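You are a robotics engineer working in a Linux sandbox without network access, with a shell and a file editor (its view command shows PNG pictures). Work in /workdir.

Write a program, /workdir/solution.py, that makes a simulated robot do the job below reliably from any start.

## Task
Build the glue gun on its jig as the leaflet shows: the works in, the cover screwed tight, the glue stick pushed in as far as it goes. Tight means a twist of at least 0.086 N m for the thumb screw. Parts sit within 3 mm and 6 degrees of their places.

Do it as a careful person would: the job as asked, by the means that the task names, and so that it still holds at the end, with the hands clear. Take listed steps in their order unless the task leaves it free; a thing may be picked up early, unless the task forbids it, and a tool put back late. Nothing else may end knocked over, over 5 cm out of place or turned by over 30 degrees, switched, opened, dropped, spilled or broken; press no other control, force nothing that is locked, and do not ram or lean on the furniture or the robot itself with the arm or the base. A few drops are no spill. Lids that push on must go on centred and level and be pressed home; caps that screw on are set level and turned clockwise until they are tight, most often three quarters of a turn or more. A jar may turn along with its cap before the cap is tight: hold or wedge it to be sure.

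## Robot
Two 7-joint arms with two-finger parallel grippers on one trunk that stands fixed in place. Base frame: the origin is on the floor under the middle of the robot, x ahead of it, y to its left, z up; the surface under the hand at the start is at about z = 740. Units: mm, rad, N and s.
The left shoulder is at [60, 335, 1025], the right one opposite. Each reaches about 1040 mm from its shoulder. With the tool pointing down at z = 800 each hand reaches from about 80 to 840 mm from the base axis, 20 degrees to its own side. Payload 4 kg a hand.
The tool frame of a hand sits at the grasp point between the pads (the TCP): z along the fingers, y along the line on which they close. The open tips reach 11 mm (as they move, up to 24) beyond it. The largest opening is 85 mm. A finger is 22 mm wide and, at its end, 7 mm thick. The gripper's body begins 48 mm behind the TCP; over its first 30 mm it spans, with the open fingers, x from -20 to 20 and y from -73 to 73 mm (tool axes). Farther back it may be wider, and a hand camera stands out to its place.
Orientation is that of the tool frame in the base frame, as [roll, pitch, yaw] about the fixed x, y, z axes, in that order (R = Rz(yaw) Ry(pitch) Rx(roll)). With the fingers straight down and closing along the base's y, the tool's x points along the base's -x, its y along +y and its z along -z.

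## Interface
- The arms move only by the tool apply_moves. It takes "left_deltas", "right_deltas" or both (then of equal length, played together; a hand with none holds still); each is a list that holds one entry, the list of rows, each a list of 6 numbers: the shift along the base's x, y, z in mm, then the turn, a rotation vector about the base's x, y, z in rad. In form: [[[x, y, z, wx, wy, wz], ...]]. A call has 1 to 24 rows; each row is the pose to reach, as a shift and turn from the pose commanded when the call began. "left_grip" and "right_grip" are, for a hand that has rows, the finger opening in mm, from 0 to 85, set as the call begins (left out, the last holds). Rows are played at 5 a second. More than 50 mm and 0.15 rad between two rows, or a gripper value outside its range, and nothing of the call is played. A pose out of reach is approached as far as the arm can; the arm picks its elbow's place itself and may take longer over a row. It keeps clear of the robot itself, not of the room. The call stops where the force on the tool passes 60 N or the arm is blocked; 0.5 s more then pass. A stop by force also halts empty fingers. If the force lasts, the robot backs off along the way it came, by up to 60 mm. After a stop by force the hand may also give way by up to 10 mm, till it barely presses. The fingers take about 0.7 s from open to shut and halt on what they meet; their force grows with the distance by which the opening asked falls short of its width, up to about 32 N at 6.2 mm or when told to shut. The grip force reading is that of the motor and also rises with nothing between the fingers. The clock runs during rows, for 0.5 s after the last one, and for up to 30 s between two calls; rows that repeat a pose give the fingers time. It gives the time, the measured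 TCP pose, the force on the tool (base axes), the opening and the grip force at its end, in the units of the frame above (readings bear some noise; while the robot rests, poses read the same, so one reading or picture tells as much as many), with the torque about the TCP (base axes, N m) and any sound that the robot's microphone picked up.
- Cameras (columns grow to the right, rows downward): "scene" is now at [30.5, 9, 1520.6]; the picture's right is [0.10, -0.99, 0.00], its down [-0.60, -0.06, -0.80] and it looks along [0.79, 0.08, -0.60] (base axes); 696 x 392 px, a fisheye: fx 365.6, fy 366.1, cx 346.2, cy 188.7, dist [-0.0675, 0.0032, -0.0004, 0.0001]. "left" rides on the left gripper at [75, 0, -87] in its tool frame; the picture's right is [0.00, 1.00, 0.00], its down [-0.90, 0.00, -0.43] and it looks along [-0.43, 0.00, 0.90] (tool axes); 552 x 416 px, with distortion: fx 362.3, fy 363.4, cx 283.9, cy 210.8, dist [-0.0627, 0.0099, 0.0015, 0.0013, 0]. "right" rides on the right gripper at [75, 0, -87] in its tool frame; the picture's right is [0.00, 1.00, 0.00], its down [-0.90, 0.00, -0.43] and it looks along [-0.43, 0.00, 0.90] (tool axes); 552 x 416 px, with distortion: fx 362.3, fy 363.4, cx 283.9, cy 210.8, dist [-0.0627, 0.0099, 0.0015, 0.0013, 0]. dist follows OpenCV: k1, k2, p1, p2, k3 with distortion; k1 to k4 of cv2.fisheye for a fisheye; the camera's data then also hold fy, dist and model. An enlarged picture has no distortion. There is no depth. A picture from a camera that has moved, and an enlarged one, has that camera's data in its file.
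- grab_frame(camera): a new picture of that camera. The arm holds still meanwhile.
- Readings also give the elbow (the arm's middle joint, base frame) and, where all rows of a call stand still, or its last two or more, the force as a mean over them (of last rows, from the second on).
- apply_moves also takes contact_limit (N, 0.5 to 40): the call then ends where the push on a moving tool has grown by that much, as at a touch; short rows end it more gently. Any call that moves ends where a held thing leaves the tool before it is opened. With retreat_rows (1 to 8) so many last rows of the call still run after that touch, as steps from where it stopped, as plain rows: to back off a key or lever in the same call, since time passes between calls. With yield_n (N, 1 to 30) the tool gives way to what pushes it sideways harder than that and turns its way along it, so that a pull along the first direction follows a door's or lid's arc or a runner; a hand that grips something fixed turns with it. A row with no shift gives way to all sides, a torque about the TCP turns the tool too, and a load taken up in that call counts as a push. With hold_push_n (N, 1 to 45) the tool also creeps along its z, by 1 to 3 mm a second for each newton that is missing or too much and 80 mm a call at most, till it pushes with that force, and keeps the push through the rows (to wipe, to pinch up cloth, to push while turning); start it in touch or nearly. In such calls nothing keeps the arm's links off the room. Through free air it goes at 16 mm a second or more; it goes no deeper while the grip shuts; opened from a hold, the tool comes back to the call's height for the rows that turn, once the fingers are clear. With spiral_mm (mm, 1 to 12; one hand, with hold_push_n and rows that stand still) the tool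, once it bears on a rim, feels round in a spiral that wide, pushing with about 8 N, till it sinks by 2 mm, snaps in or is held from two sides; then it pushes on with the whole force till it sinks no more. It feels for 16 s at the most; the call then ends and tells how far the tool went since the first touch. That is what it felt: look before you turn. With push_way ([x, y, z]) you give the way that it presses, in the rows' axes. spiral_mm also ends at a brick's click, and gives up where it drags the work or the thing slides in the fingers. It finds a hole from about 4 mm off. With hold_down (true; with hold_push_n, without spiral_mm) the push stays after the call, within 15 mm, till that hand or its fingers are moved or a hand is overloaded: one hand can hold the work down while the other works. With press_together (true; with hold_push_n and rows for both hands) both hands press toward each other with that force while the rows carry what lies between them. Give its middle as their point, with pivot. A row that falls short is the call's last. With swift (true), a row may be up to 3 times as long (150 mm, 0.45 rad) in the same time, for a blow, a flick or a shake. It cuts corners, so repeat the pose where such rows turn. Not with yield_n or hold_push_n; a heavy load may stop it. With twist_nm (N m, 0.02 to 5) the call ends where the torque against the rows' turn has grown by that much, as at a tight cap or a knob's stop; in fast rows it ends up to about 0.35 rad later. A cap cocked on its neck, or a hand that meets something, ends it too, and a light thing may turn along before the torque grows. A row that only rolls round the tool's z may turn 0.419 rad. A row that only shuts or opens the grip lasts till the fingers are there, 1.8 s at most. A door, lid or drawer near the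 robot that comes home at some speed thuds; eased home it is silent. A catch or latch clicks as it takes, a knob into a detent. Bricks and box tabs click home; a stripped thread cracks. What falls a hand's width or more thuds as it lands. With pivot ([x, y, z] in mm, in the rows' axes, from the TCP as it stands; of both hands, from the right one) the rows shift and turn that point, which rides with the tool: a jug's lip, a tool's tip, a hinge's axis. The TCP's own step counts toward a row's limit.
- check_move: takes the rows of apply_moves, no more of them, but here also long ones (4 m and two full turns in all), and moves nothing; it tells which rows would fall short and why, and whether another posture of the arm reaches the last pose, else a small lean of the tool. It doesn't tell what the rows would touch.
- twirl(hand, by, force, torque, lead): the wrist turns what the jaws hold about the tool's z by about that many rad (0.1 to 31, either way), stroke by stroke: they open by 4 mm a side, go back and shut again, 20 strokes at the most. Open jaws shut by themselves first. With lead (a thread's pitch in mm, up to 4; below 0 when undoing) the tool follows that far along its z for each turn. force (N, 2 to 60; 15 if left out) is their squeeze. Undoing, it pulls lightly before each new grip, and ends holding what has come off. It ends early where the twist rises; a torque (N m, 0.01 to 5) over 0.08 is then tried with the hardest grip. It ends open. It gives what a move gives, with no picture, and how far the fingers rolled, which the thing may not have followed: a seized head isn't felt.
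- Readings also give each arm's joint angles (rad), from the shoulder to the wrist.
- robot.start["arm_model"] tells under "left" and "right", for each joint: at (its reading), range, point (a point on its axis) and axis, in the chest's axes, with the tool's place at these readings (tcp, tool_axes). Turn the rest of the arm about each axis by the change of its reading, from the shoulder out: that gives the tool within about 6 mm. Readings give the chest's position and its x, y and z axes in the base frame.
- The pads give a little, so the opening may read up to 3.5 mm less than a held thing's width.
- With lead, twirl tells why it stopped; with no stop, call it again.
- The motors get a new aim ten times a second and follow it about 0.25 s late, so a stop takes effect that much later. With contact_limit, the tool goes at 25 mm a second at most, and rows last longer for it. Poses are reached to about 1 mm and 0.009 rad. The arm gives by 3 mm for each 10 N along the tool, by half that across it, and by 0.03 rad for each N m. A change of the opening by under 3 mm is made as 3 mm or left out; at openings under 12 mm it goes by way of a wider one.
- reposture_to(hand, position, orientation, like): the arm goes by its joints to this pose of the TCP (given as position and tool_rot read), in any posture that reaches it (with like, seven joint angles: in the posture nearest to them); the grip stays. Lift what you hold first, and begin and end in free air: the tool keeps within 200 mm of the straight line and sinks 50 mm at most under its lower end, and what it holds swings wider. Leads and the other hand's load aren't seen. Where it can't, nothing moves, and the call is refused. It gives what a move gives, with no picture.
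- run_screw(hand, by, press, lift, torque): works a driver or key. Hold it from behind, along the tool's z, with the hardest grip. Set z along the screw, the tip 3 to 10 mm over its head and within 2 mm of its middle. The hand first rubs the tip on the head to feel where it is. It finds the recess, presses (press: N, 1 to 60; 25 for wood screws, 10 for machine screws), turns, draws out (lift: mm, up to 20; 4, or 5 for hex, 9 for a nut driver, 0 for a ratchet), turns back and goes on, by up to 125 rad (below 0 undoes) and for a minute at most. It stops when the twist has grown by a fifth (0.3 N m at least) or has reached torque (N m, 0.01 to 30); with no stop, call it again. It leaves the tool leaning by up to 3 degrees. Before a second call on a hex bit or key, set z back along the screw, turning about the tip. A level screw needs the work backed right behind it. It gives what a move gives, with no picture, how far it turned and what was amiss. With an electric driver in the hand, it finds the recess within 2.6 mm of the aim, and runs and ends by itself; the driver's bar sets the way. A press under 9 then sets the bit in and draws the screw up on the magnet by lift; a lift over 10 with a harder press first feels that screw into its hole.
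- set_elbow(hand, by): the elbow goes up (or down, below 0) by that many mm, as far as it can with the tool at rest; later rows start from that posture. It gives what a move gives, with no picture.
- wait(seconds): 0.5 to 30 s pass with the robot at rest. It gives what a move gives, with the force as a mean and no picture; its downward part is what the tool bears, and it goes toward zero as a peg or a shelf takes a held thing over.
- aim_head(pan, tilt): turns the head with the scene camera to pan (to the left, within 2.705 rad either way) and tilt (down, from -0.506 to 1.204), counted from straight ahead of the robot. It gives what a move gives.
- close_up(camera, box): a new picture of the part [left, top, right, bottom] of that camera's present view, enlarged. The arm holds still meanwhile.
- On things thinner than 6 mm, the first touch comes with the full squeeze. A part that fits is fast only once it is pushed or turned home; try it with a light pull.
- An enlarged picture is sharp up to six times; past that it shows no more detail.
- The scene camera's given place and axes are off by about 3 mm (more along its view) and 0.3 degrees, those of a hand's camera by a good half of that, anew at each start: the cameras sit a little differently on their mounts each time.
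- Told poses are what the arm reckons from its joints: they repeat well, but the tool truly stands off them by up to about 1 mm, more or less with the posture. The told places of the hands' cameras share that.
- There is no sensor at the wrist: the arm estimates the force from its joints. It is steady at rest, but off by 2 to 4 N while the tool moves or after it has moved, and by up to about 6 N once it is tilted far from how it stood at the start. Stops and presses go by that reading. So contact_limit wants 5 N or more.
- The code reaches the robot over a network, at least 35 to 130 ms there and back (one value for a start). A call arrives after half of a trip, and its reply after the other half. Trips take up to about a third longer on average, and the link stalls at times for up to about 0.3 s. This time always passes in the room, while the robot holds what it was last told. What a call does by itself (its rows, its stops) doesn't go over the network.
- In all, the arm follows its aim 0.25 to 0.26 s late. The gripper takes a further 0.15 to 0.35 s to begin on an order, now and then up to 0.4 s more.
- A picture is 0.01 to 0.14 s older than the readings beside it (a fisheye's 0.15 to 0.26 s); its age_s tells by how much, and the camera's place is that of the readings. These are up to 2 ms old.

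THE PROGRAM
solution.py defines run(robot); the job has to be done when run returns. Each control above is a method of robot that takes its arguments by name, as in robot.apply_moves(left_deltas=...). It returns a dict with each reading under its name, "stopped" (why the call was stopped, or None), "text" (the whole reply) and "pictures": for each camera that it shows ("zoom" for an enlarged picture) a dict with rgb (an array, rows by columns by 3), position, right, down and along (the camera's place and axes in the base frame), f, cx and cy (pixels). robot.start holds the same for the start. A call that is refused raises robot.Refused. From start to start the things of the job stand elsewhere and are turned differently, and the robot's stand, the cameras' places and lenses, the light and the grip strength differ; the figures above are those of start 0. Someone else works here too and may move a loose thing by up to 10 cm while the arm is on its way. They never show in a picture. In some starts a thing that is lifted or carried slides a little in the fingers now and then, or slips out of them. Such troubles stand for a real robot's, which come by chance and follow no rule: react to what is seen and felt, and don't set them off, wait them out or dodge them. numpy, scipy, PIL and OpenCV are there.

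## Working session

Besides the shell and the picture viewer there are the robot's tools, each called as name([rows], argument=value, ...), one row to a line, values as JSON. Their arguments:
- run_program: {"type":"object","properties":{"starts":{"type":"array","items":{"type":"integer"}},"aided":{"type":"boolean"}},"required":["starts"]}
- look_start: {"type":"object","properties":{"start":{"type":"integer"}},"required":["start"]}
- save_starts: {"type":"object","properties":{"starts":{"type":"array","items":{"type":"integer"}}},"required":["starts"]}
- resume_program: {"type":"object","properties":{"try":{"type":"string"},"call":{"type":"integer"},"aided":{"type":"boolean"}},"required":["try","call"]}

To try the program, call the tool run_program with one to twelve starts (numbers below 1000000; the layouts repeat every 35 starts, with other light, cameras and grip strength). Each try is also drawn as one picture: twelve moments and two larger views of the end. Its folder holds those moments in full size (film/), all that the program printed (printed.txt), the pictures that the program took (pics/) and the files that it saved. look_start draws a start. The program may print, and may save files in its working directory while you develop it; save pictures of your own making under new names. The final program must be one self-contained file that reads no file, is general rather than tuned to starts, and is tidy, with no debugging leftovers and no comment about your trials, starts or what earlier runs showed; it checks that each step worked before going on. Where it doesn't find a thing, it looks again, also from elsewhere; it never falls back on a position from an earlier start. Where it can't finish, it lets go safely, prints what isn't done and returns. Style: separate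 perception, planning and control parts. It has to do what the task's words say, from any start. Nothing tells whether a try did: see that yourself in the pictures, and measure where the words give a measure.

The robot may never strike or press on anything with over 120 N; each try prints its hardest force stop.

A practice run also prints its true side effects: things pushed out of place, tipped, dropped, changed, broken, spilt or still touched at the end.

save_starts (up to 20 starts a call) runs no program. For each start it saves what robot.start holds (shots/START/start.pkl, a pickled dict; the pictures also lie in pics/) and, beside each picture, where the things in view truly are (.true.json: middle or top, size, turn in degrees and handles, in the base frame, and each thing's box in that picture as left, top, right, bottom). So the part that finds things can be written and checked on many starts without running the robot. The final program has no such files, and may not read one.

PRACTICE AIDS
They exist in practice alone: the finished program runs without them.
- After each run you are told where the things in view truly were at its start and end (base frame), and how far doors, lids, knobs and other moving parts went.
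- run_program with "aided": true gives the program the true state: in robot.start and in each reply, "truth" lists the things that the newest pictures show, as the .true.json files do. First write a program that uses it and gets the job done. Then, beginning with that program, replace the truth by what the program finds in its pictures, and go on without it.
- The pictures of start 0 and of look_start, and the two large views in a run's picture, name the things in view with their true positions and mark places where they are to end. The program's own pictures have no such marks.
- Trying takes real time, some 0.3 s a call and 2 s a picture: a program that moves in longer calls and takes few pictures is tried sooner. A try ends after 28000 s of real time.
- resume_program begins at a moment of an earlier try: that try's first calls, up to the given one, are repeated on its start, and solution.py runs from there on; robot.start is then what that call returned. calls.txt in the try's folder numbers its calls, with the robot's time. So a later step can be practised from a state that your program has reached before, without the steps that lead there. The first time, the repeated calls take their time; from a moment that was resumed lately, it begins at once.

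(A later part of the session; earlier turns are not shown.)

View /tmp/a.png

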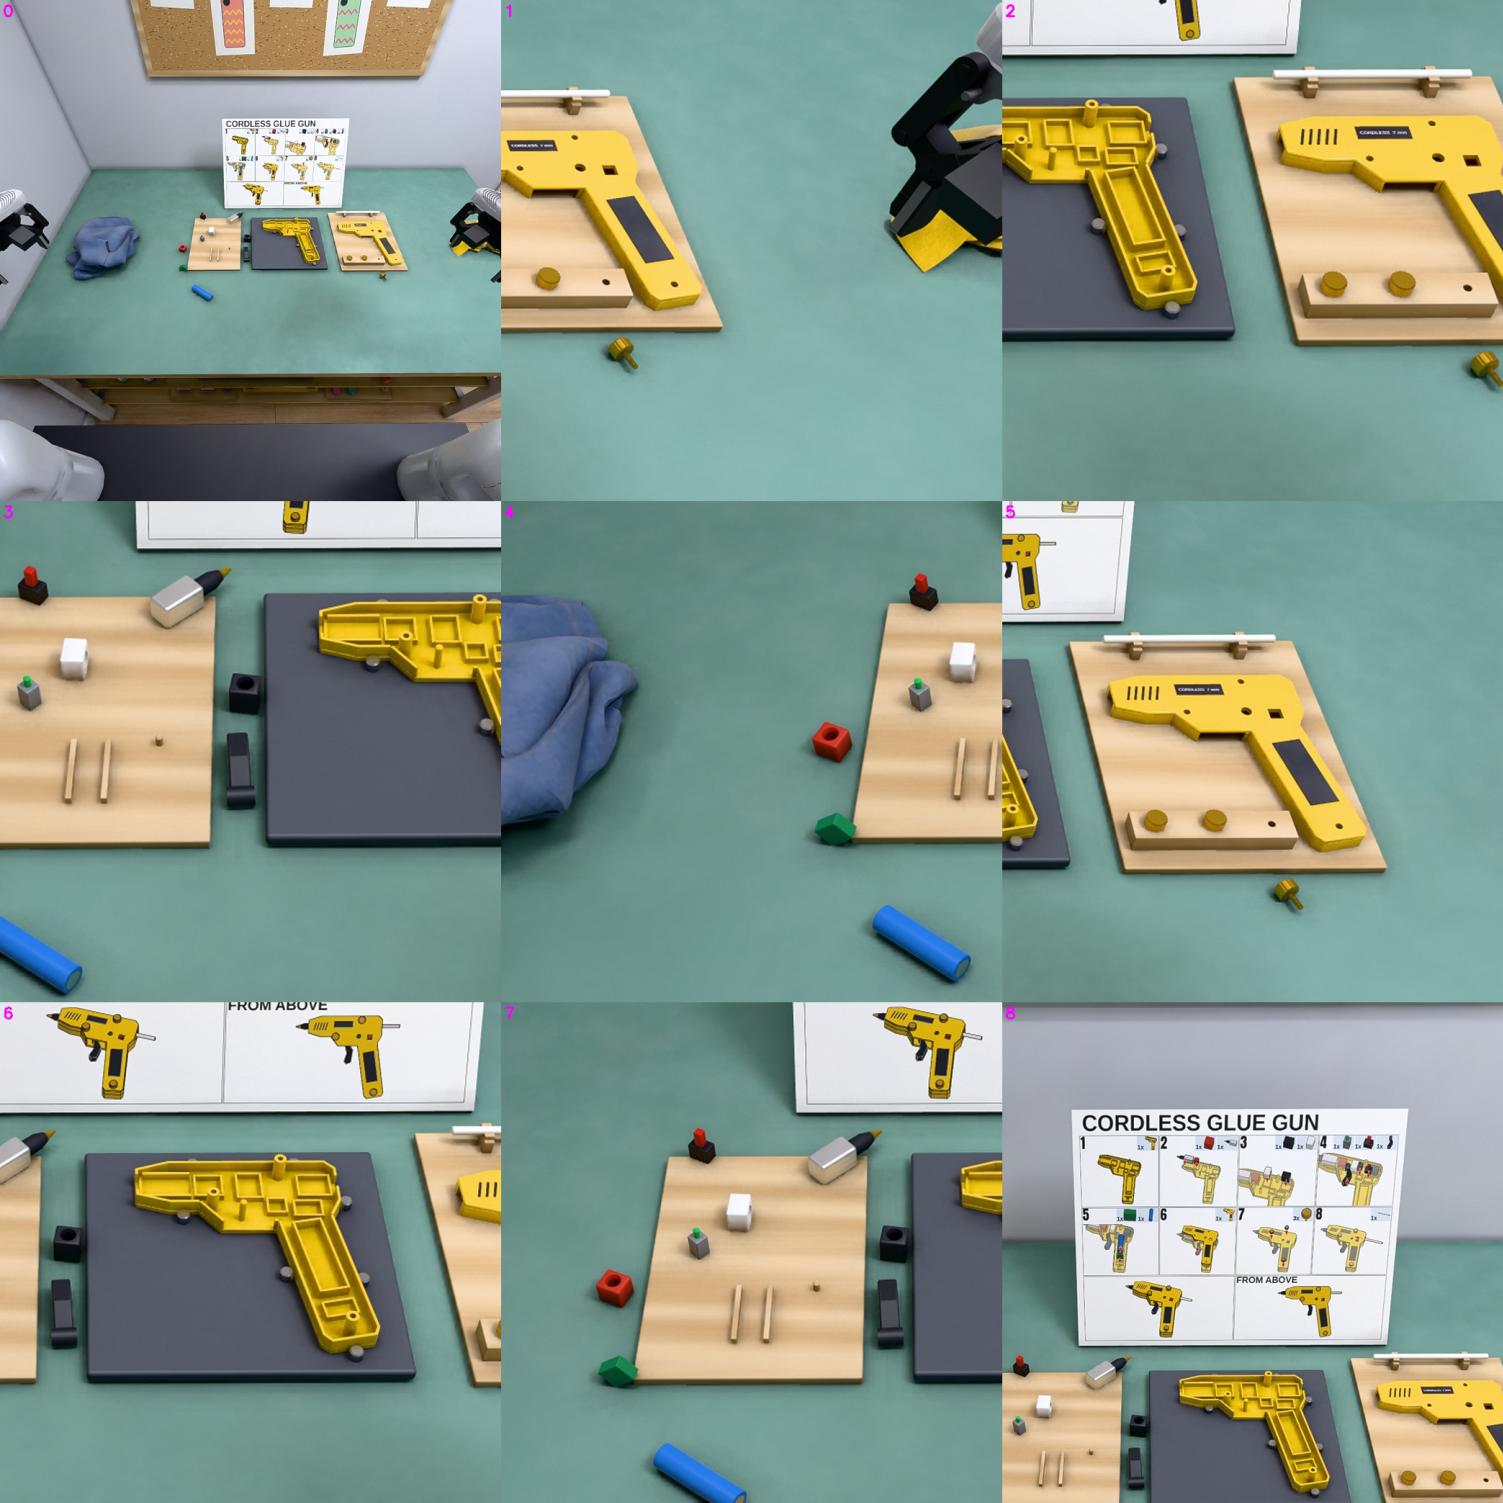

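View /tmp/b.png

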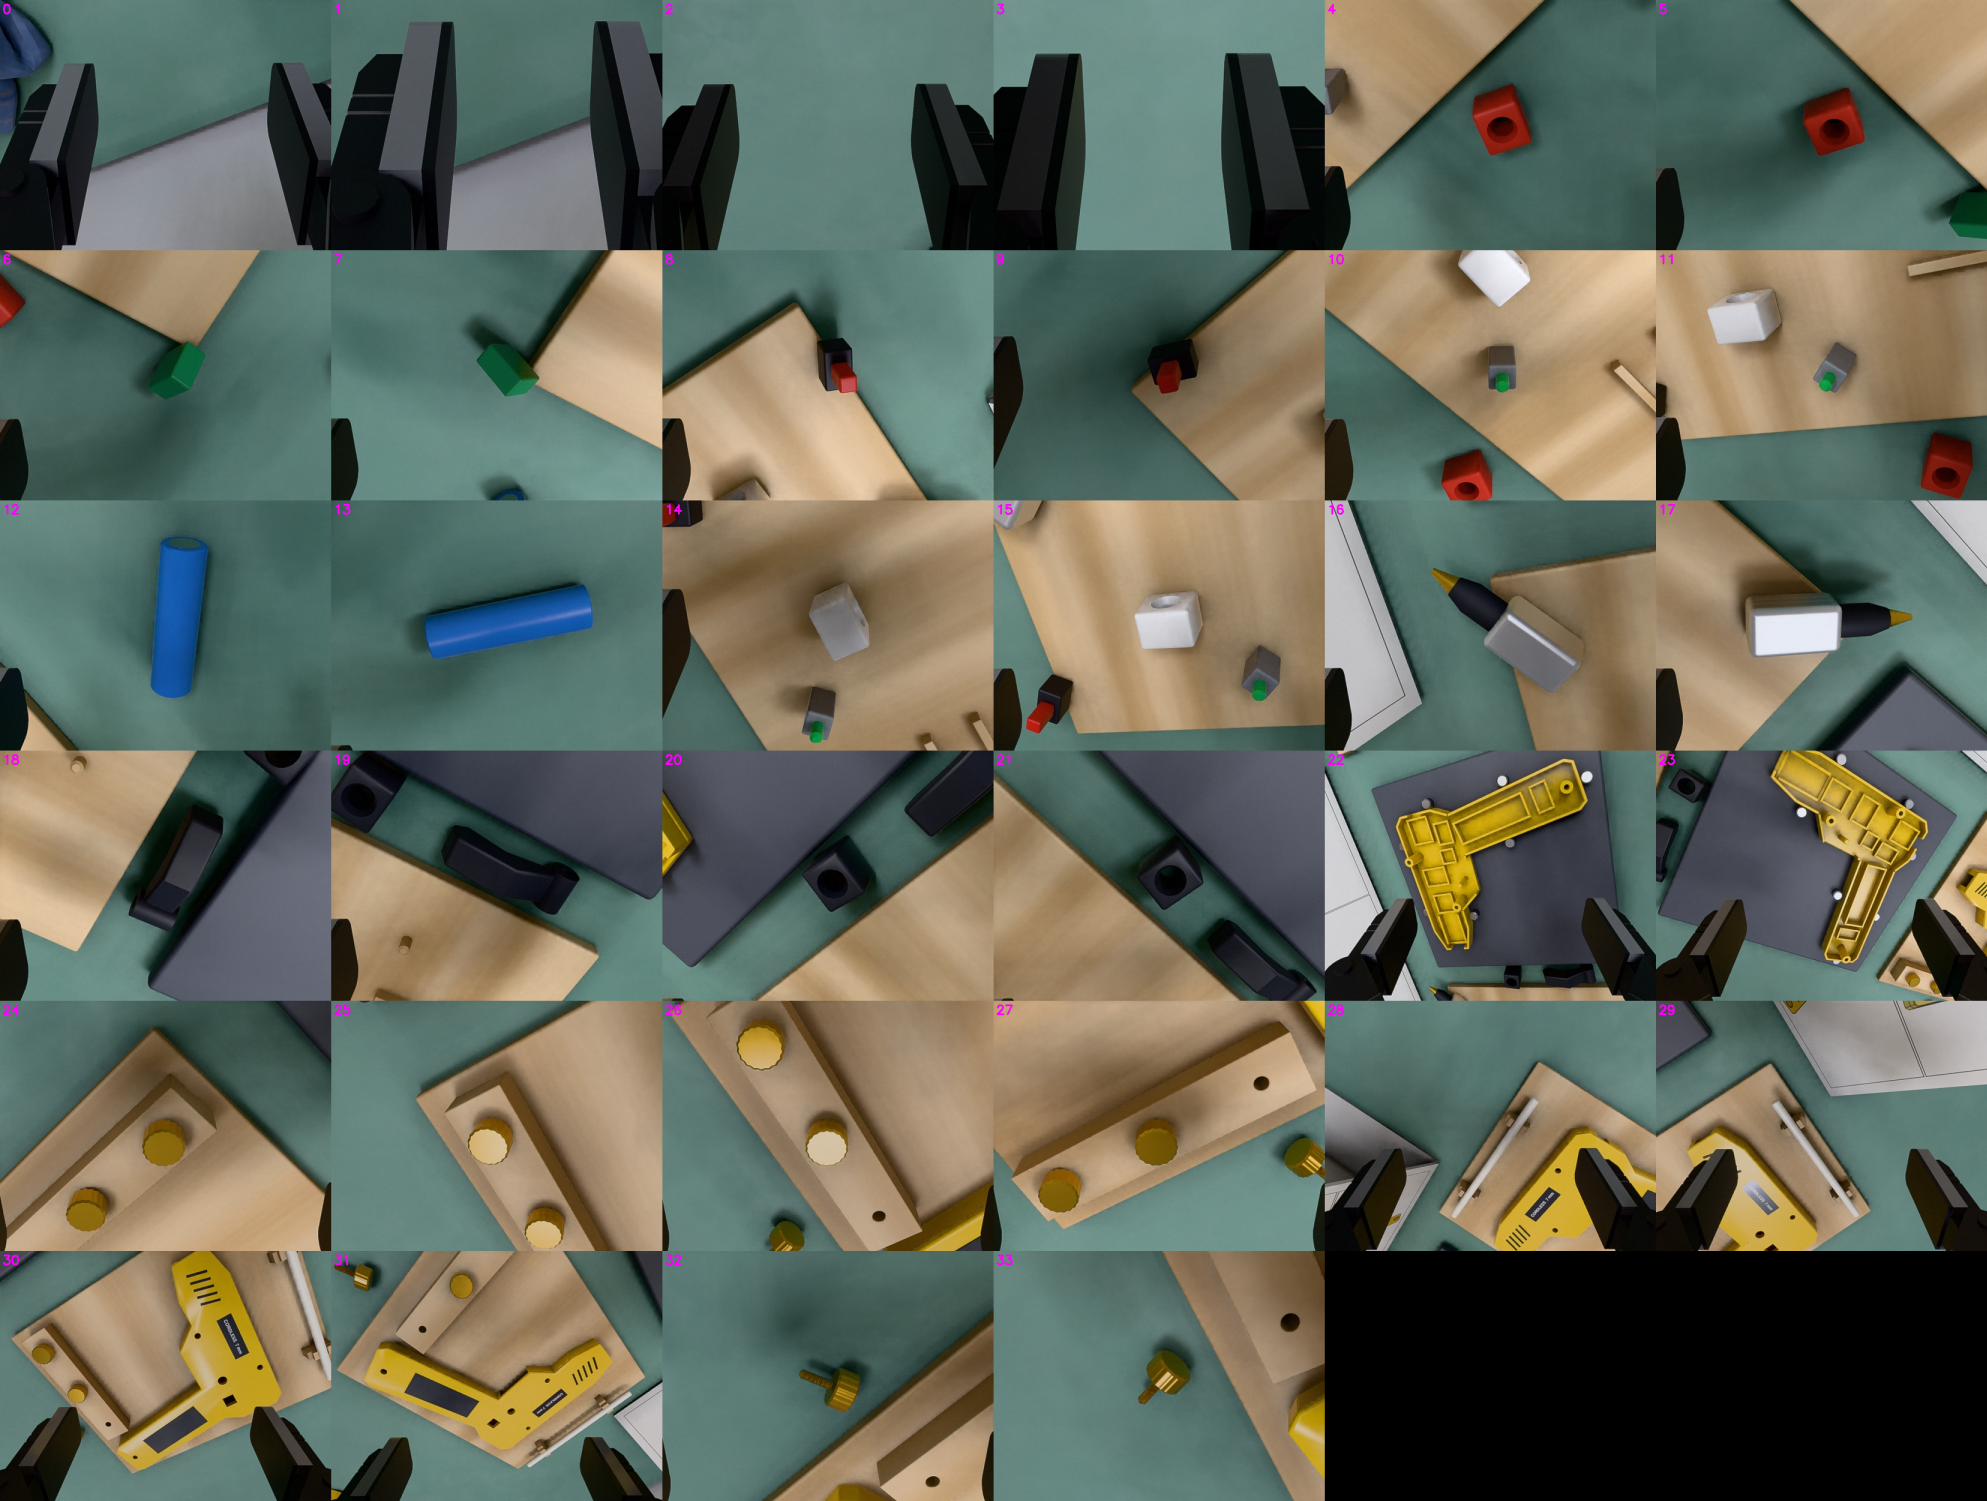

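run_program(starts=[36,39,40,42,43,44,47,48,49,52,55,57], aided=true)

```text
start 36: the program ran to its end; ended at 128 s after 88 calls; force stops 0; side effects: none; picture: runs/031_start36/film.png
truly, at the start (base frame, mm): heater middle [703.0, 132.0, 758.0], turned -90.0 degrees; red stick sleeve middle [619.0, 225.0, 758.0], turned -90.0 degrees; white feed carriage middle [650.0, 155.0, 758.0], turned -90.0 degrees; black stick guide middle [590.0, 59.0, 749.0], turned -15.0 degrees; glue gun trigger middle [476.0, 159.0, 748.0], turned -162.0 degrees; power switch middle [577.0, 207.0, 762.0], turned 122.0 degrees; pilot light module middle [723.0, 200.0, 761.0], turned -95.0 degrees; battery cell middle [526.0, 63.0, 749.0], turned -90.0 degrees; charging module middle [548.0, 210.0, 757.0], turned -90.0 degrees; glue gun cover middle [616.0, -328.0, 755.0], turned -90.0 degrees; long glue stick middle [749.0, -325.0, 763.0], turned -90.0 degrees; thumb screw middle [644.0, -196.0, 748.0], turned 22.0 degrees; thumb screw middle [543.0, -295.0, 761.0], turned -90.0 degrees; thumb screw middle [473.0, -325.0, 748.0], turned 25.0 degrees; right gun parts board middle [638.0, -325.0, 752.0], turned -90.0 degrees; glue gun housing middle [623.0, -77.0, 765.0], turned -90.0 degrees
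truly, at the end (base frame, mm): heater middle [703.0, 132.0, 758.0], turned -90.0 degrees; red stick sleeve middle [619.0, 225.0, 758.0], turned -90.0 degrees; white feed carriage middle [650.0, 155.0, 758.0], turned -90.0 degrees; black stick guide middle [590.0, 59.0, 749.0], turned -15.0 degrees; glue gun trigger middle [476.0, 159.0, 748.0], turned -162.0 degrees; power switch middle [577.0, 207.0, 762.0], turned 122.0 degrees; pilot light module middle [723.0, 200.0, 761.0], turned -95.0 degrees; battery cell middle [526.0, 63.0, 749.0], turned -90.0 degrees; charging module middle [548.0, 210.0, 757.0], turned -90.0 degrees; glue gun cover middle [616.0, -328.0, 755.0], turned -90.0 degrees; long glue stick middle [749.0, -325.0, 763.0], turned -90.0 degrees; thumb screw middle [644.0, -196.0, 748.0], turned 22.0 degrees; thumb screw middle [543.0, -295.0, 761.0], turned -90.0 degrees; thumb screw middle [473.0, -325.0, 748.0], turned 25.0 degrees; denim shorts middle [597.0, 514.0, 773.0], its own corners (two of the hem, then the upper outer ends) [[587.0, 468.0, 741.0], [717.0, 477.0, 741.0], [715.0, 582.0, 746.0], [567.0, 607.0, 742.0]], the middle of its top edge [673.0, 534.0, 741.0], 18% lying open; right gun parts board middle [638.0, -325.0, 752.0], turned -90.0 degrees
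left True -130.97815196690618
right True 133.61375782450796
left mount [-0.89  1.22 -0.99 -0.09 -0.03 -0.02]
right mount [ 3.11  1.14  2.23 -0.02  0.05  0.05]
items 15 t 0 24
done 128 106 clock 04:28:54 04:30:40

start 39: the program ran to its end; ended at 125 s after 85 calls; force stops 0; side effects: none; picture: runs/031_start39/film.png
truly, at the start (base frame, mm): heater middle [732.0, 203.0, 758.0], turned 75.0 degrees; red stick sleeve middle [682.0, 319.0, 749.0], turned -167.0 degrees; white feed carriage middle [681.0, 205.0, 758.0], turned 145.0 degrees; black stick guide middle [650.0, 155.0, 758.0], turned -90.0 degrees; glue gun trigger middle [474.0, 100.0, 748.0], turned -74.0 degrees; power switch middle [530.0, 247.0, 762.0], turned -146.0 degrees; pilot light module middle [700.0, 260.0, 761.0], turned -90.0 degrees; battery cell middle [499.0, 178.0, 754.0], turned 101.0 degrees; charging module middle [540.0, 312.0, 745.0], turned -168.0 degrees; glue gun cover middle [622.0, -284.0, 755.0], turned -87.0 degrees; long glue stick middle [756.0, -274.0, 763.0], turned -87.0 degrees; thumb screw middle [546.0, -209.0, 761.0], turned -87.0 degrees; thumb screw middle [534.0, -171.0, 748.0], turned 13.0 degrees; thumb screw middle [489.0, -370.0, 748.0], turned 173.0 degrees; left gun parts board middle [628.0, 210.0, 748.0], turned -90.0 degrees; glue gun housing middle [623.0, -27.0, 765.0], turned -90.0 degrees
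truly, at the end (base frame, mm): heater middle [732.0, 203.0, 758.0], turned 75.0 degrees; red stick sleeve middle [682.0, 319.0, 749.0], turned -167.0 degrees; white feed carriage middle [681.0, 205.0, 758.0], turned 145.0 degrees; black stick guide middle [650.0, 155.0, 758.0], turned -90.0 degrees; glue gun trigger middle [474.0, 100.0, 748.0], turned -74.0 degrees; power switch middle [530.0, 247.0, 762.0], turned -146.0 degrees; pilot light module middle [700.0, 260.0, 761.0], turned -90.0 degrees; battery cell middle [499.0, 178.0, 754.0], turned 101.0 degrees; charging module middle [540.0, 312.0, 745.0], turned -168.0 degrees; glue gun cover middle [622.0, -284.0, 755.0], turned -87.0 degrees; long glue stick middle [756.0, -274.0, 763.0], turned -87.0 degrees; thumb screw middle [489.0, -370.0, 748.0], turned 173.0 degrees; denim shorts middle [597.0, 564.0, 773.0], its own corners (two of the hem, then the upper outer ends) [[587.0, 518.0, 741.0], [717.0, 527.0, 741.0], [715.0, 632.0, 746.0], [567.0, 657.0, 742.0]], the middle of its top edge [673.0, 584.0, 741.0], 18% lying open; right gun parts board middle [644.0, -279.0, 752.0], turned -87.0 degrees; yellow backdrop cloth middle [632.0, -657.0, 767.0], its own corners [[569.0, -553.0, 741.0], [634.0, -613.0, 741.0], [693.0, -711.0, 769.0], [672.0, -604.0, 757.0]], 18% lying open; left gun parts board middle [628.0, 210.0, 748.0], turned -90.0 degrees
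left True -128.22795455027824
right True 130.51978573080154
left mount [-0.81 -0.55 -1.73  0.19  0.08 -0.01]
right mount [ 0.35 -1.2   1.89  0.17 -0.04 -0.07]
items 15 t 0 22
done 125 109 clock 04:28:26 04:30:15

start 40: the program ran to its end; ended at 125 s after 87 calls; force stops 0; side effects: none; picture: runs/031_start40/film.png
truly, at the start (base frame, mm): heater middle [733.0, 230.0, 758.0], turned -153.0 degrees; red stick sleeve middle [586.0, 317.0, 749.0], turned -172.0 degrees; white feed carriage middle [683.0, 164.0, 758.0], turned -176.0 degrees; black stick guide middle [637.0, 111.0, 751.0], turned 163.0 degrees; glue gun trigger middle [465.0, 168.0, 748.0], turned 152.0 degrees; power switch middle [766.0, 267.0, 746.0], turned 73.0 degrees; pilot light module middle [698.0, 286.0, 761.0], turned -27.0 degrees; battery cell middle [563.0, 107.0, 749.0], turned -94.0 degrees; charging module middle [533.0, 284.0, 757.0], turned -114.0 degrees; glue gun cover middle [616.0, -279.0, 755.0], turned -90.0 degrees; long glue stick middle [749.0, -275.0, 763.0], turned -90.0 degrees; thumb screw middle [561.0, -161.0, 748.0], turned -3.0 degrees; thumb screw middle [543.0, -245.0, 761.0], turned -90.0 degrees; thumb screw middle [482.0, -330.0, 748.0], turned 14.0 degrees; left gun parts board middle [628.0, 210.0, 748.0], turned -90.0 degrees; glue gun housing middle [623.0, -28.0, 765.0], turned -90.0 degrees
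truly, at the end (base frame, mm): heater middle [733.0, 230.0, 758.0], turned -153.0 degrees; red stick sleeve middle [586.0, 317.0, 749.0], turned -172.0 degrees; white feed carriage middle [683.0, 164.0, 758.0], turned -176.0 degrees; black stick guide middle [637.0, 111.0, 751.0], turned 163.0 degrees; glue gun trigger middle [465.0, 168.0, 748.0], turned 152.0 degrees; power switch middle [766.0, 267.0, 746.0], turned 73.0 degrees; pilot light module middle [698.0, 286.0, 761.0], turned -27.0 degrees; battery cell middle [563.0, 107.0, 749.0], turned -94.0 degrees; charging module middle [533.0, 284.0, 757.0], turned -114.0 degrees; glue gun cover middle [616.0, -279.0, 755.0], turned -90.0 degrees; long glue stick middle [749.0, -275.0, 763.0], turned -90.0 degrees; thumb screw middle [543.0, -245.0, 761.0], turned -90.0 degrees; thumb screw middle [482.0, -330.0, 748.0], turned 14.0 degrees; denim shorts middle [597.0, 564.0, 773.0], its own corners (two of the hem, then the upper outer ends) [[587.0, 518.0, 741.0], [717.0, 527.0, 741.0], [715.0, 632.0, 746.0], [567.0, 657.0, 742.0]], the middle of its top edge [673.0, 584.0, 741.0], 18% lying open; right gun parts board middle [638.0, -275.0, 752.0], turned -90.0 degrees; yellow backdrop cloth middle [632.0, -658.0, 767.0], its own corners [[569.0, -553.0, 741.0], [634.0, -614.0, 741.0], [693.0, -711.0, 769.0], [671.0, -604.0, 757.0]], 18% lying open
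left True -128.9727996839483
right True 131.32192664398468
left mount [-2.59 -0.88  0.99  0.07 -0.    0.1 ]
right mount [ 3.17 -1.27  3.12  0.06 -0.02  0.16]
items 15 t 0 20
done 125 104 clock 04:28:52 04:30:37

start 42: the program ran to its end; ended at 124 s after 86 calls; force stops 0; side effects: none; picture: runs/031_start42/film.png
truly, at the start (base frame, mm): heater middle [724.0, 211.0, 758.0], turned -12.0 degrees; red stick sleeve middle [581.0, 284.0, 758.0], turned -5.0 degrees; white feed carriage middle [634.0, 214.0, 758.0], turned 103.0 degrees; black stick guide middle [711.0, 165.0, 758.0], turned 177.0 degrees; glue gun trigger middle [553.0, 169.0, 756.0], turned 102.0 degrees; power switch middle [704.0, 260.0, 762.0], turned 74.0 degrees; pilot light module middle [617.0, 299.0, 745.0], turned -130.0 degrees; battery cell middle [485.0, 190.0, 749.0], turned -155.0 degrees; charging module middle [504.0, 253.0, 745.0], turned 60.0 degrees; glue gun cover middle [616.0, -279.0, 755.0], turned -90.0 degrees; long glue stick middle [749.0, -275.0, 763.0], turned -90.0 degrees; thumb screw middle [543.0, -200.0, 761.0], turned -90.0 degrees; thumb screw middle [628.0, -158.0, 748.0], turned -85.0 degrees; thumb screw middle [471.0, -287.0, 748.0], turned 34.0 degrees; left gun parts board middle [629.0, 205.0, 748.0], turned -90.0 degrees; glue gun housing middle [623.0, -28.0, 765.0], turned -90.0 degrees
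truly, at the end (base frame, mm): heater middle [724.0, 211.0, 758.0], turned -12.0 degrees; red stick sleeve middle [581.0, 284.0, 758.0], turned -5.0 degrees; white feed carriage middle [634.0, 214.0, 758.0], turned 103.0 degrees; black stick guide middle [711.0, 165.0, 758.0], turned 177.0 degrees; glue gun trigger middle [553.0, 169.0, 756.0], turned 102.0 degrees; power switch middle [704.0, 260.0, 762.0], turned 74.0 degrees; pilot light module middle [617.0, 299.0, 745.0], turned -130.0 degrees; battery cell middle [485.0, 190.0, 749.0], turned -155.0 degrees; charging module middle [504.0, 253.0, 745.0], turned 60.0 degrees; glue gun cover middle [616.0, -279.0, 755.0], turned -90.0 degrees; long glue stick middle [749.0, -275.0, 763.0], turned -90.0 degrees; thumb screw middle [628.0, -158.0, 748.0], turned -85.0 degrees; thumb screw middle [471.0, -287.0, 748.0], turned 34.0 degrees; denim shorts middle [597.0, 564.0, 773.0], its own corners (two of the hem, then the upper outer ends) [[587.0, 518.0, 741.0], [717.0, 527.0, 741.0], [715.0, 632.0, 746.0], [567.0, 657.0, 742.0]], the middle of its top edge [673.0, 584.0, 741.0], 18% lying open; right gun parts board middle [638.0, -275.0, 752.0], turned -90.0 degrees; yellow backdrop cloth middle [632.0, -658.0, 767.0], its own corners [[569.0, -553.0, 741.0], [634.0, -614.0, 741.0], [693.0, -711.0, 769.0], [671.0, -604.0, 757.0]], 18% lying open
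left True -113.67482655395533
right True 130.11871527420996
left mount [-1.32 -0.19 -1.7   0.08 -0.05 -0.02]
right mount [ 1.97 -0.16  2.64  0.07 -0.01  0.04]
items 15 t 0 22
done 124 109 clock 04:28:26 04:30:15

start 43: the program ran to its end; ended at 124 s after 86 calls; force stops 0; side effects: none; picture: runs/031_start43/film.png
truly, at the start (base frame, mm): heater middle [785.0, 241.0, 758.0], turned -132.0 degrees; red stick sleeve middle [640.0, 359.0, 749.0], turned -140.0 degrees; white feed carriage middle [729.0, 223.0, 758.0], turned 32.0 degrees; black stick guide middle [727.0, 164.0, 749.0], turned -18.0 degrees; glue gun trigger middle [563.0, 228.0, 754.0], turned -51.0 degrees; power switch middle [587.0, 307.0, 762.0], turned -180.0 degrees; pilot light module middle [715.0, 298.0, 761.0], turned 64.0 degrees; battery cell middle [536.0, 111.0, 749.0], turned 10.0 degrees; charging module middle [741.0, 354.0, 749.0], turned 0.0 degrees; glue gun cover middle [643.0, -229.0, 755.0], turned -102.0 degrees; long glue stick middle [773.0, -253.0, 763.0], turned -102.0 degrees; thumb screw middle [653.0, -105.0, 748.0], turned 78.0 degrees; thumb screw middle [711.0, -122.0, 748.0], turned 94.0 degrees; thumb screw middle [557.0, -336.0, 748.0], turned -62.0 degrees; right gun parts board middle [665.0, -230.0, 752.0], turned -102.0 degrees; glue gun housing middle [673.0, 23.0, 765.0], turned -90.0 degrees
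truly, at the end (base frame, mm): heater middle [785.0, 241.0, 758.0], turned -132.0 degrees; red stick sleeve middle [640.0, 359.0, 749.0], turned -140.0 degrees; white feed carriage middle [729.0, 223.0, 758.0], turned 32.0 degrees; black stick guide middle [727.0, 164.0, 749.0], turned -18.0 degrees; glue gun trigger middle [563.0, 228.0, 754.0], turned -51.0 degrees; power switch middle [587.0, 307.0, 762.0], turned -180.0 degrees; pilot light module middle [715.0, 298.0, 761.0], turned 64.0 degrees; battery cell middle [536.0, 111.0, 749.0], turned 10.0 degrees; charging module middle [741.0, 354.0, 749.0], turned 0.0 degrees; glue gun cover middle [643.0, -229.0, 755.0], turned -102.0 degrees; long glue stick middle [773.0, -253.0, 763.0], turned -102.0 degrees; thumb screw middle [557.0, -336.0, 748.0], turned -62.0 degrees; denim shorts middle [647.0, 614.0, 773.0], its own corners (two of the hem, then the upper outer ends) [[637.0, 569.0, 741.0], [767.0, 577.0, 741.0], [765.0, 682.0, 746.0], [617.0, 707.0, 742.0]], the middle of its top edge [723.0, 634.0, 741.0], 18% lying open; yellow backdrop cloth middle [682.0, -607.0, 767.0], its own corners [[619.0, -503.0, 741.0], [684.0, -563.0, 741.0], [743.0, -661.0, 769.0], [722.0, -554.0, 757.0]], 18% lying open
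left True -101.41352973815572
right True 130.0041237151838
left mount [-0.82  2.22  1.47 -0.1  -0.    0.01]
right mount [ 3.26  2.22 -0.11 -0.09  0.02 -0.07]
items 15 t 0 23
done 124 110 clock 04:28:41 04:30:31

start 44: the program ran to its end; ended at 124 s after 86 calls; force stops 0; side effects: none; picture: runs/031_start44/film.png
truly, at the start (base frame, mm): heater middle [715.0, 143.0, 758.0], turned 106.0 degrees; red stick sleeve middle [765.0, 230.0, 749.0], turned 78.0 degrees; white feed carriage middle [701.0, 82.0, 758.0], turned 65.0 degrees; black stick guide middle [629.0, 174.0, 758.0], turned -78.0 degrees; glue gun trigger middle [561.0, 87.0, 756.0], turned 10.0 degrees; power switch middle [696.0, 239.0, 762.0], turned 128.0 degrees; pilot light module middle [700.0, 210.0, 761.0], turned -90.0 degrees; battery cell middle [485.0, 103.0, 749.0], turned -54.0 degrees; charging module middle [533.0, 258.0, 745.0], turned -4.0 degrees; glue gun cover middle [616.0, -328.0, 755.0], turned -90.0 degrees; long glue stick middle [749.0, -325.0, 763.0], turned -90.0 degrees; thumb screw middle [561.0, -209.0, 748.0], turned 67.0 degrees; thumb screw middle [696.0, -214.0, 748.0], turned -152.0 degrees; thumb screw middle [483.0, -375.0, 748.0], turned 28.0 degrees; left gun parts board middle [628.0, 160.0, 748.0], turned -90.0 degrees; glue gun housing middle [623.0, -77.0, 765.0], turned -90.0 degrees
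truly, at the end (base frame, mm): heater middle [715.0, 143.0, 758.0], turned 106.0 degrees; red stick sleeve middle [765.0, 230.0, 749.0], turned 78.0 degrees; white feed carriage middle [701.0, 82.0, 758.0], turned 65.0 degrees; black stick guide middle [629.0, 174.0, 758.0], turned -78.0 degrees; glue gun trigger middle [561.0, 87.0, 756.0], turned 10.0 degrees; power switch middle [696.0, 239.0, 762.0], turned 128.0 degrees; pilot light module middle [700.0, 210.0, 761.0], turned -90.0 degrees; battery cell middle [485.0, 103.0, 749.0], turned -54.0 degrees; charging module middle [533.0, 258.0, 745.0], turned -4.0 degrees; glue gun cover middle [616.0, -328.0, 755.0], turned -90.0 degrees; long glue stick middle [749.0, -325.0, 763.0], turned -90.0 degrees; thumb screw middle [561.0, -209.0, 748.0], turned 67.0 degrees; thumb screw middle [483.0, -375.0, 748.0], turned 28.0 degrees; denim shorts middle [597.0, 514.0, 773.0], its own corners (two of the hem, then the upper outer ends) [[587.0, 468.0, 741.0], [717.0, 477.0, 741.0], [715.0, 582.0, 746.0], [567.0, 607.0, 742.0]], the middle of its top edge [673.0, 534.0, 741.0], 18% lying open; right gun parts board middle [638.0, -325.0, 752.0], turned -90.0 degrees
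left True -130.51978573080154
right True 128.22795455027824
left mount [ 1.35 -2.01 -0.06  0.03 -0.02 -0.05]
right mount [ 0.42 -0.66  2.91  0.   -0.06 -0.03]
items 15 t 0 21
done 124 107 clock 04:28:26 04:30:13

start 47: the program crashed; ended at 7 s after 5 calls; force stops 0; side effects: none; picture: runs/031_start47/film.png
truly, at the start (base frame, mm): heater middle [748.0, 262.0, 758.0], turned -110.0 degrees; red stick sleeve middle [646.0, 299.0, 758.0], turned 129.0 degrees; white feed carriage middle [742.0, 183.0, 758.0], turned 166.0 degrees; black stick guide middle [684.0, 160.0, 751.0], turned 12.0 degrees; glue gun trigger middle [601.0, 186.0, 756.0], turned -64.0 degrees; power switch middle [699.0, 370.0, 746.0], turned 173.0 degrees; pilot light module middle [816.0, 262.0, 745.0], turned 85.0 degrees; battery cell middle [522.0, 217.0, 749.0], turned 171.0 degrees; charging module middle [637.0, 353.0, 745.0], turned 27.0 degrees; glue gun cover middle [676.0, -232.0, 755.0], turned -91.0 degrees; long glue stick middle [809.0, -230.0, 763.0], turned -91.0 degrees; thumb screw middle [748.0, -93.0, 748.0], turned -88.0 degrees; thumb screw middle [623.0, -108.0, 748.0], turned 27.0 degrees; thumb screw middle [517.0, -266.0, 748.0], turned 4.0 degrees; left gun parts board middle [678.0, 260.0, 748.0], turned -90.0 degrees; right gun parts board middle [698.0, -228.0, 752.0], turned -91.0 degrees
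truly, at the end (base frame, mm): heater middle [748.0, 262.0, 758.0], turned -110.0 degrees; red stick sleeve middle [646.0, 299.0, 758.0], turned 129.0 degrees; white feed carriage middle [742.0, 183.0, 758.0], turned 166.0 degrees; black stick guide middle [684.0, 160.0, 751.0], turned 12.0 degrees; glue gun trigger middle [601.0, 186.0, 756.0], turned -64.0 degrees; power switch middle [699.0, 370.0, 746.0], turned 173.0 degrees; pilot light module middle [816.0, 262.0, 745.0], turned 85.0 degrees; battery cell middle [522.0, 217.0, 749.0], turned 171.0 degrees; charging module middle [637.0, 353.0, 745.0], turned 27.0 degrees; glue gun cover middle [676.0, -232.0, 755.0], turned -91.0 degrees; long glue stick middle [809.0, -230.0, 763.0], turned -91.0 degrees; thumb screw middle [748.0, -93.0, 748.0], turned -88.0 degrees; thumb screw middle [623.0, -108.0, 748.0], turned 27.0 degrees; thumb screw middle [517.0, -266.0, 748.0], turned 4.0 degrees; denim shorts middle [647.0, 614.0, 773.0], its own corners (two of the hem, then the upper outer ends) [[637.0, 569.0, 741.0], [767.0, 577.0, 741.0], [765.0, 682.0, 746.0], [617.0, 707.0, 742.0]], the middle of its top edge [723.0, 634.0, 741.0], 18% lying open; yellow backdrop cloth middle [682.0, -607.0, 767.0], its own corners [[619.0, -503.0, 741.0], [684.0, -563.0, 741.0], [743.0, -661.0, 769.0], [722.0, -554.0, 757.0]], 18% lying open
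left True -91.78783877995788
right True 128.28525032979132
Traceback (most recent call last):
  File "solution.py", line 1047, in run
    h = [x for x in truth if x["name"] == TN["housing"]][0]; j = np.array([h["centre"][0] + 5, h["centre"][1] + 8, 752.])
        ~~~~~~~~~~~~~~~~~~~~~~~~~~~~~~~~~~~~~~~~~~~~~~~~^^^
IndexError: list index out of range

start 48: the program ran to its end; ended at 122 s after 86 calls; force stops 0; side effects: none; picture: runs/031_start48/film.png
truly, at the start (base frame, mm): heater middle [683.0, 193.0, 758.0], turned -95.0 degrees; red stick sleeve middle [710.0, 253.0, 758.0], turned 56.0 degrees; white feed carriage middle [633.0, 221.0, 758.0], turned -95.0 degrees; black stick guide middle [642.0, 120.0, 749.0], turned -169.0 degrees; glue gun trigger middle [555.0, 183.0, 756.0], turned -95.0 degrees; power switch middle [526.0, 279.0, 762.0], turned -19.0 degrees; pilot light module middle [676.0, 290.0, 761.0], turned 64.0 degrees; battery cell middle [491.0, 131.0, 749.0], turned -127.0 degrees; charging module middle [618.0, 261.0, 757.0], turned -87.0 degrees; glue gun cover middle [617.0, -281.0, 755.0], turned -88.0 degrees; long glue stick middle [750.0, -273.0, 763.0], turned -88.0 degrees; thumb screw middle [542.0, -205.0, 761.0], turned -88.0 degrees; thumb screw middle [615.0, -165.0, 748.0], turned -162.0 degrees; thumb screw middle [474.0, -315.0, 748.0], turned -58.0 degrees; left gun parts board middle [611.0, 228.0, 748.0], turned -95.0 degrees; right gun parts board middle [639.0, -276.0, 752.0], turned -88.0 degrees
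truly, at the end (base frame, mm): heater middle [683.0, 193.0, 758.0], turned -95.0 degrees; red stick sleeve middle [710.0, 253.0, 758.0], turned 56.0 degrees; white feed carriage middle [633.0, 221.0, 758.0], turned -95.0 degrees; black stick guide middle [642.0, 120.0, 749.0], turned -169.0 degrees; glue gun trigger middle [555.0, 183.0, 756.0], turned -95.0 degrees; power switch middle [526.0, 279.0, 762.0], turned -19.0 degrees; pilot light module middle [676.0, 290.0, 761.0], turned 64.0 degrees; battery cell middle [491.0, 131.0, 749.0], turned -127.0 degrees; charging module middle [618.0, 261.0, 757.0], turned -87.0 degrees; glue gun cover middle [617.0, -281.0, 755.0], turned -88.0 degrees; long glue stick middle [750.0, -273.0, 763.0], turned -88.0 degrees; thumb screw middle [474.0, -315.0, 748.0], turned -58.0 degrees; denim shorts middle [597.0, 564.0, 773.0], its own corners (two of the hem, then the upper outer ends) [[587.0, 518.0, 741.0], [717.0, 527.0, 741.0], [715.0, 632.0, 746.0], [567.0, 657.0, 742.0]], the middle of its top edge [673.0, 584.0, 741.0], 18% lying open; right gun parts board middle [639.0, -276.0, 752.0], turned -88.0 degrees; left gun parts board middle [611.0, 228.0, 748.0], turned -95.0 degrees; yellow backdrop cloth middle [632.0, -657.0, 767.0], its own corners [[569.0, -553.0, 741.0], [634.0, -613.0, 741.0], [693.0, -711.0, 769.0], [672.0, -604.0, 757.0]], 18% lying open
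left True -117.628235340358
right True 129.20198280200063
left mount [-3.11 -1.75  1.62 -0.03 -0.05 -0.  ]
right mount [ 0.41 -0.37  4.92 -0.08  0.06 -0.05]
items 15 t 0 20
done 122 105 clock 04:28:26 04:30:10

start 49: the program ran to its end; ended at 112 s after 84 calls; force stops 0; side effects: none; picture: runs/031_start49/film.png
truly, at the start (base frame, mm): heater middle [771.0, 230.0, 758.0], turned 114.0 degrees; red stick sleeve middle [697.0, 329.0, 758.0], turned 39.0 degrees; white feed carriage middle [653.0, 196.0, 758.0], turned 70.0 degrees; black stick guide middle [700.0, 205.0, 758.0], turned -90.0 degrees; glue gun trigger middle [520.0, 96.0, 748.0], turned 28.0 degrees; power switch middle [763.0, 318.0, 762.0], turned 154.0 degrees; pilot light module middle [715.0, 295.0, 761.0], turned 48.0 degrees; battery cell middle [540.0, 246.0, 749.0], turned -163.0 degrees; charging module middle [632.0, 338.0, 757.0], turned 116.0 degrees; glue gun cover middle [666.0, -228.0, 755.0], turned -90.0 degrees; long glue stick middle [799.0, -225.0, 763.0], turned -90.0 degrees; thumb screw middle [593.0, -150.0, 761.0], turned -90.0 degrees; thumb screw middle [648.0, -125.0, 750.0], turned 16.0 degrees; thumb screw middle [522.0, -227.0, 748.0], turned -2.0 degrees; right gun parts board middle [688.0, -225.0, 752.0], turned -90.0 degrees; left gun parts board middle [678.0, 260.0, 748.0], turned -90.0 degrees
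truly, at the end (base frame, mm): heater middle [771.0, 230.0, 758.0], turned 114.0 degrees; red stick sleeve middle [697.0, 329.0, 758.0], turned 39.0 degrees; white feed carriage middle [653.0, 196.0, 758.0], turned 70.0 degrees; black stick guide middle [700.0, 205.0, 758.0], turned -90.0 degrees; glue gun trigger middle [520.0, 96.0, 748.0], turned 28.0 degrees; power switch middle [763.0, 318.0, 762.0], turned 154.0 degrees; pilot light module middle [715.0, 295.0, 761.0], turned 48.0 degrees; battery cell middle [540.0, 246.0, 749.0], turned -163.0 degrees; charging module middle [632.0, 338.0, 757.0], turned 116.0 degrees; glue gun cover middle [666.0, -228.0, 755.0], turned -90.0 degrees; long glue stick middle [799.0, -225.0, 763.0], turned -90.0 degrees; thumb screw middle [593.0, -150.0, 761.0], turned -90.0 degrees; thumb screw middle [648.0, -125.0, 750.0], turned 16.0 degrees; thumb screw middle [522.0, -227.0, 748.0], turned -2.0 degrees; denim shorts middle [647.0, 614.0, 773.0], its own corners (two of the hem, then the upper outer ends) [[637.0, 569.0, 741.0], [767.0, 577.0, 741.0], [765.0, 682.0, 746.0], [617.0, 707.0, 742.0]], the middle of its top edge [723.0, 634.0, 741.0], 18% lying open; yellow backdrop cloth middle [682.0, -607.0, 767.0], its own corners [[619.0, -503.0, 741.0], [684.0, -563.0, 741.0], [743.0, -661.0, 769.0], [722.0, -554.0, 757.0]], 18% lying open
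left True -127.4258136370951
right True 125.30586979511104
left mount [-0.43 -1.96  0.18 -0.04  0.03  0.03]
right mount [ 3.65 -0.75  5.2   0.04 -0.01 -0.08]
items 15 t 0 22
done 112 98 clock 04:28:41 04:30:19

start 52: the program crashed; ended at 7 s after 5 calls; force stops 0; side effects: none; picture: runs/031_start52/film.png
truly, at the start (base frame, mm): heater middle [739.0, 137.0, 758.0], turned 160.0 degrees; red stick sleeve middle [497.0, 251.0, 749.0], turned -90.0 degrees; white feed carriage middle [642.0, 173.0, 758.0], turned -173.0 degrees; black stick guide middle [664.0, 117.0, 750.0], turned -169.0 degrees; glue gun trigger middle [568.0, 148.0, 756.0], turned 137.0 degrees; power switch middle [756.0, 298.0, 746.0], turned 127.0 degrees; pilot light module middle [606.0, 315.0, 745.0], turned 24.0 degrees; battery cell middle [573.0, 211.0, 757.0], turned -90.0 degrees; charging module middle [671.0, 243.0, 757.0], turned 155.0 degrees; glue gun cover middle [616.0, -278.0, 755.0], turned -90.0 degrees; long glue stick middle [750.0, -275.0, 763.0], turned -90.0 degrees; thumb screw middle [543.0, -200.0, 761.0], turned -90.0 degrees; thumb screw middle [558.0, -160.0, 748.0], turned -165.0 degrees; thumb screw middle [458.0, -385.0, 748.0], turned -153.0 degrees; right gun parts board middle [638.0, -275.0, 752.0], turned -90.0 degrees; left gun parts board middle [628.0, 210.0, 748.0], turned -90.0 degrees
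truly, at the end (base frame, mm): heater middle [739.0, 137.0, 758.0], turned 160.0 degrees; red stick sleeve middle [497.0, 251.0, 749.0], turned -90.0 degrees; white feed carriage middle [642.0, 173.0, 758.0], turned -173.0 degrees; black stick guide middle [664.0, 117.0, 750.0], turned -169.0 degrees; glue gun trigger middle [568.0, 148.0, 756.0], turned 137.0 degrees; power switch middle [756.0, 298.0, 746.0], turned 127.0 degrees; pilot light module middle [606.0, 315.0, 745.0], turned 24.0 degrees; battery cell middle [573.0, 211.0, 757.0], turned -90.0 degrees; charging module middle [671.0, 243.0, 757.0], turned 155.0 degrees; glue gun cover middle [616.0, -278.0, 755.0], turned -90.0 degrees; long glue stick middle [750.0, -275.0, 763.0], turned -90.0 degrees; thumb screw middle [543.0, -200.0, 761.0], turned -90.0 degrees; thumb screw middle [558.0, -160.0, 748.0], turned -165.0 degrees; thumb screw middle [458.0, -385.0, 748.0], turned -153.0 degrees; denim shorts middle [597.0, 564.0, 773.0], its own corners (two of the hem, then the upper outer ends) [[587.0, 518.0, 741.0], [717.0, 527.0, 741.0], [715.0, 632.0, 746.0], [567.0, 657.0, 742.0]], the middle of its top edge [673.0, 584.0, 741.0], 18% lying open; right gun parts board middle [638.0, -275.0, 752.0], turned -90.0 degrees
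left True -132.00947599814165
right True 129.77494059713146
Traceback (most recent call last):
  File "solution.py", line 1047, in run
    h = [x for x in truth if x["name"] == TN["housing"]][0]; j = np.array([h["centre"][0] + 5, h["centre"][1] + 8, 752.])
        ~~~~~~~~~~~~~~~~~~~~~~~~~~~~~~~~~~~~~~~~~~~~~~~~^^^
IndexError: list index out of range

start 55: the program crashed; ended at 7 s after 5 calls; force stops 0; side effects: none; picture: runs/031_start55/film.png
truly, at the start (base frame, mm): heater middle [742.0, 131.0, 758.0], turned 157.0 degrees; red stick sleeve middle [667.0, 285.0, 758.0], turned 34.0 degrees; white feed carriage middle [660.0, 194.0, 758.0], turned 38.0 degrees; black stick guide middle [653.0, 137.0, 758.0], turned -28.0 degrees; glue gun trigger middle [532.0, 149.0, 756.0], turned -145.0 degrees; power switch middle [614.0, 272.0, 762.0], turned -88.0 degrees; pilot light module middle [708.0, 248.0, 761.0], turned -134.0 degrees; battery cell middle [573.0, 211.0, 757.0], turned -90.0 degrees; charging module middle [547.0, 310.0, 750.0], turned 85.0 degrees; glue gun cover middle [597.0, -275.0, 755.0], turned -90.0 degrees; long glue stick middle [729.0, -272.0, 763.0], turned -90.0 degrees; thumb screw middle [524.0, -197.0, 761.0], turned -90.0 degrees; thumb screw middle [524.0, -242.0, 761.0], turned -90.0 degrees; thumb screw middle [494.0, -264.0, 750.0], turned 101.0 degrees; left gun parts board middle [628.0, 210.0, 748.0], turned -90.0 degrees; glue gun jig middle [628.0, -20.0, 750.0], turned -90.0 degrees
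truly, at the end (base frame, mm): heater middle [742.0, 131.0, 758.0], turned 157.0 degrees; red stick sleeve middle [667.0, 285.0, 758.0], turned 34.0 degrees; white feed carriage middle [660.0, 194.0, 758.0], turned 38.0 degrees; black stick guide middle [653.0, 137.0, 758.0], turned -28.0 degrees; glue gun trigger middle [532.0, 149.0, 756.0], turned -145.0 degrees; power switch middle [614.0, 272.0, 762.0], turned -88.0 degrees; pilot light module middle [708.0, 248.0, 761.0], turned -134.0 degrees; battery cell middle [573.0, 211.0, 757.0], turned -90.0 degrees; charging module middle [547.0, 310.0, 750.0], turned 85.0 degrees; glue gun cover middle [597.0, -275.0, 755.0], turned -90.0 degrees; long glue stick middle [729.0, -272.0, 763.0], turned -90.0 degrees; thumb screw middle [524.0, -197.0, 761.0], turned -90.0 degrees; thumb screw middle [524.0, -242.0, 761.0], turned -90.0 degrees; thumb screw middle [494.0, -264.0, 750.0], turned 101.0 degrees; denim shorts middle [597.0, 564.0, 773.0], its own corners (two of the hem, then the upper outer ends) [[587.0, 518.0, 741.0], [717.0, 527.0, 741.0], [715.0, 632.0, 746.0], [567.0, 657.0, 742.0]], the middle of its top edge [673.0, 584.0, 741.0], 18% lying open; right gun parts board middle [619.0, -272.0, 752.0], turned -90.0 degrees
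left True -130.5770815103146
right True 130.2906026127492
Traceback (most recent call last):
  File "solution.py", line 1047, in run
    h = [x for x in truth if x["name"] == TN["housing"]][0]; j = np.array([h["centre"][0] + 5, h["centre"][1] + 8, 752.])
        ~~~~~~~~~~~~~~~~~~~~~~~~~~~~~~~~~~~~~~~~~~~~~~~~^^^
IndexError: list index out of range

start 57: the program ran to its end; ended at 122 s after 86 calls; force stops 0; side effects: none; picture: runs/031_start57/film.png
truly, at the start (base frame, mm): heater middle [754.0, 196.0, 758.0], turned -60.0 degrees; red stick sleeve middle [719.0, 272.0, 758.0], turned -117.0 degrees; white feed carriage middle [700.0, 205.0, 758.0], turned -90.0 degrees; black stick guide middle [791.0, 112.0, 749.0], turned 24.0 degrees; glue gun trigger middle [626.0, 160.0, 756.0], turned -90.0 degrees; power switch middle [545.0, 230.0, 749.0], turned 24.0 degrees; pilot light module middle [777.0, 274.0, 761.0], turned -137.0 degrees; battery cell middle [544.0, 190.0, 753.0], turned 58.0 degrees; charging module middle [598.0, 304.0, 745.0], turned 8.0 degrees; glue gun cover middle [669.0, -286.0, 755.0], turned -88.0 degrees; long glue stick middle [802.0, -278.0, 763.0], turned -88.0 degrees; thumb screw middle [593.0, -210.0, 761.0], turned -88.0 degrees; thumb screw middle [594.0, -255.0, 761.0], turned -88.0 degrees; thumb screw middle [529.0, -349.0, 748.0], turned 123.0 degrees; right gun parts board middle [690.0, -282.0, 752.0], turned -88.0 degrees; glue gun housing middle [673.0, -27.0, 765.0], turned -90.0 degrees
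truly, at the end (base frame, mm): heater middle [754.0, 196.0, 758.0], turned -60.0 degrees; red stick sleeve middle [719.0, 272.0, 758.0], turned -117.0 degrees; white feed carriage middle [700.0, 205.0, 758.0], turned -90.0 degrees; black stick guide middle [791.0, 112.0, 749.0], turned 24.0 degrees; glue gun trigger middle [626.0, 160.0, 756.0], turned -90.0 degrees; power switch middle [545.0, 230.0, 749.0], turned 24.0 degrees; pilot light module middle [777.0, 274.0, 761.0], turned -137.0 degrees; battery cell middle [544.0, 190.0, 753.0], turned 58.0 degrees; charging module middle [598.0, 304.0, 745.0], turned 8.0 degrees; glue gun cover middle [669.0, -286.0, 755.0], turned -88.0 degrees; long glue stick middle [802.0, -278.0, 763.0], turned -88.0 degrees; thumb screw middle [593.0, -210.0, 761.0], turned -88.0 degrees; thumb screw middle [594.0, -255.0, 761.0], turned -88.0 degrees; thumb screw middle [529.0, -349.0, 748.0], turned 123.0 degrees; denim shorts middle [647.0, 564.0, 773.0], its own corners (two of the hem, then the upper outer ends) [[637.0, 519.0, 741.0], [767.0, 527.0, 741.0], [765.0, 632.0, 746.0], [617.0, 657.0, 742.0]], the middle of its top edge [723.0, 584.0, 741.0], 18% lying open; right gun parts board middle [690.0, -282.0, 752.0], turned -88.0 degrees
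left True -131.32192664398468
right True 128.91550390443524
left mount [-1.4  -1.62  0.05  0.01 -0.02  0.07]
right mount [ 2.66  1.53 -1.31  0.03  0.08 -0.06]
items 15 t 0 23
done 122 109 clock 04:28:39 04:30:28
```

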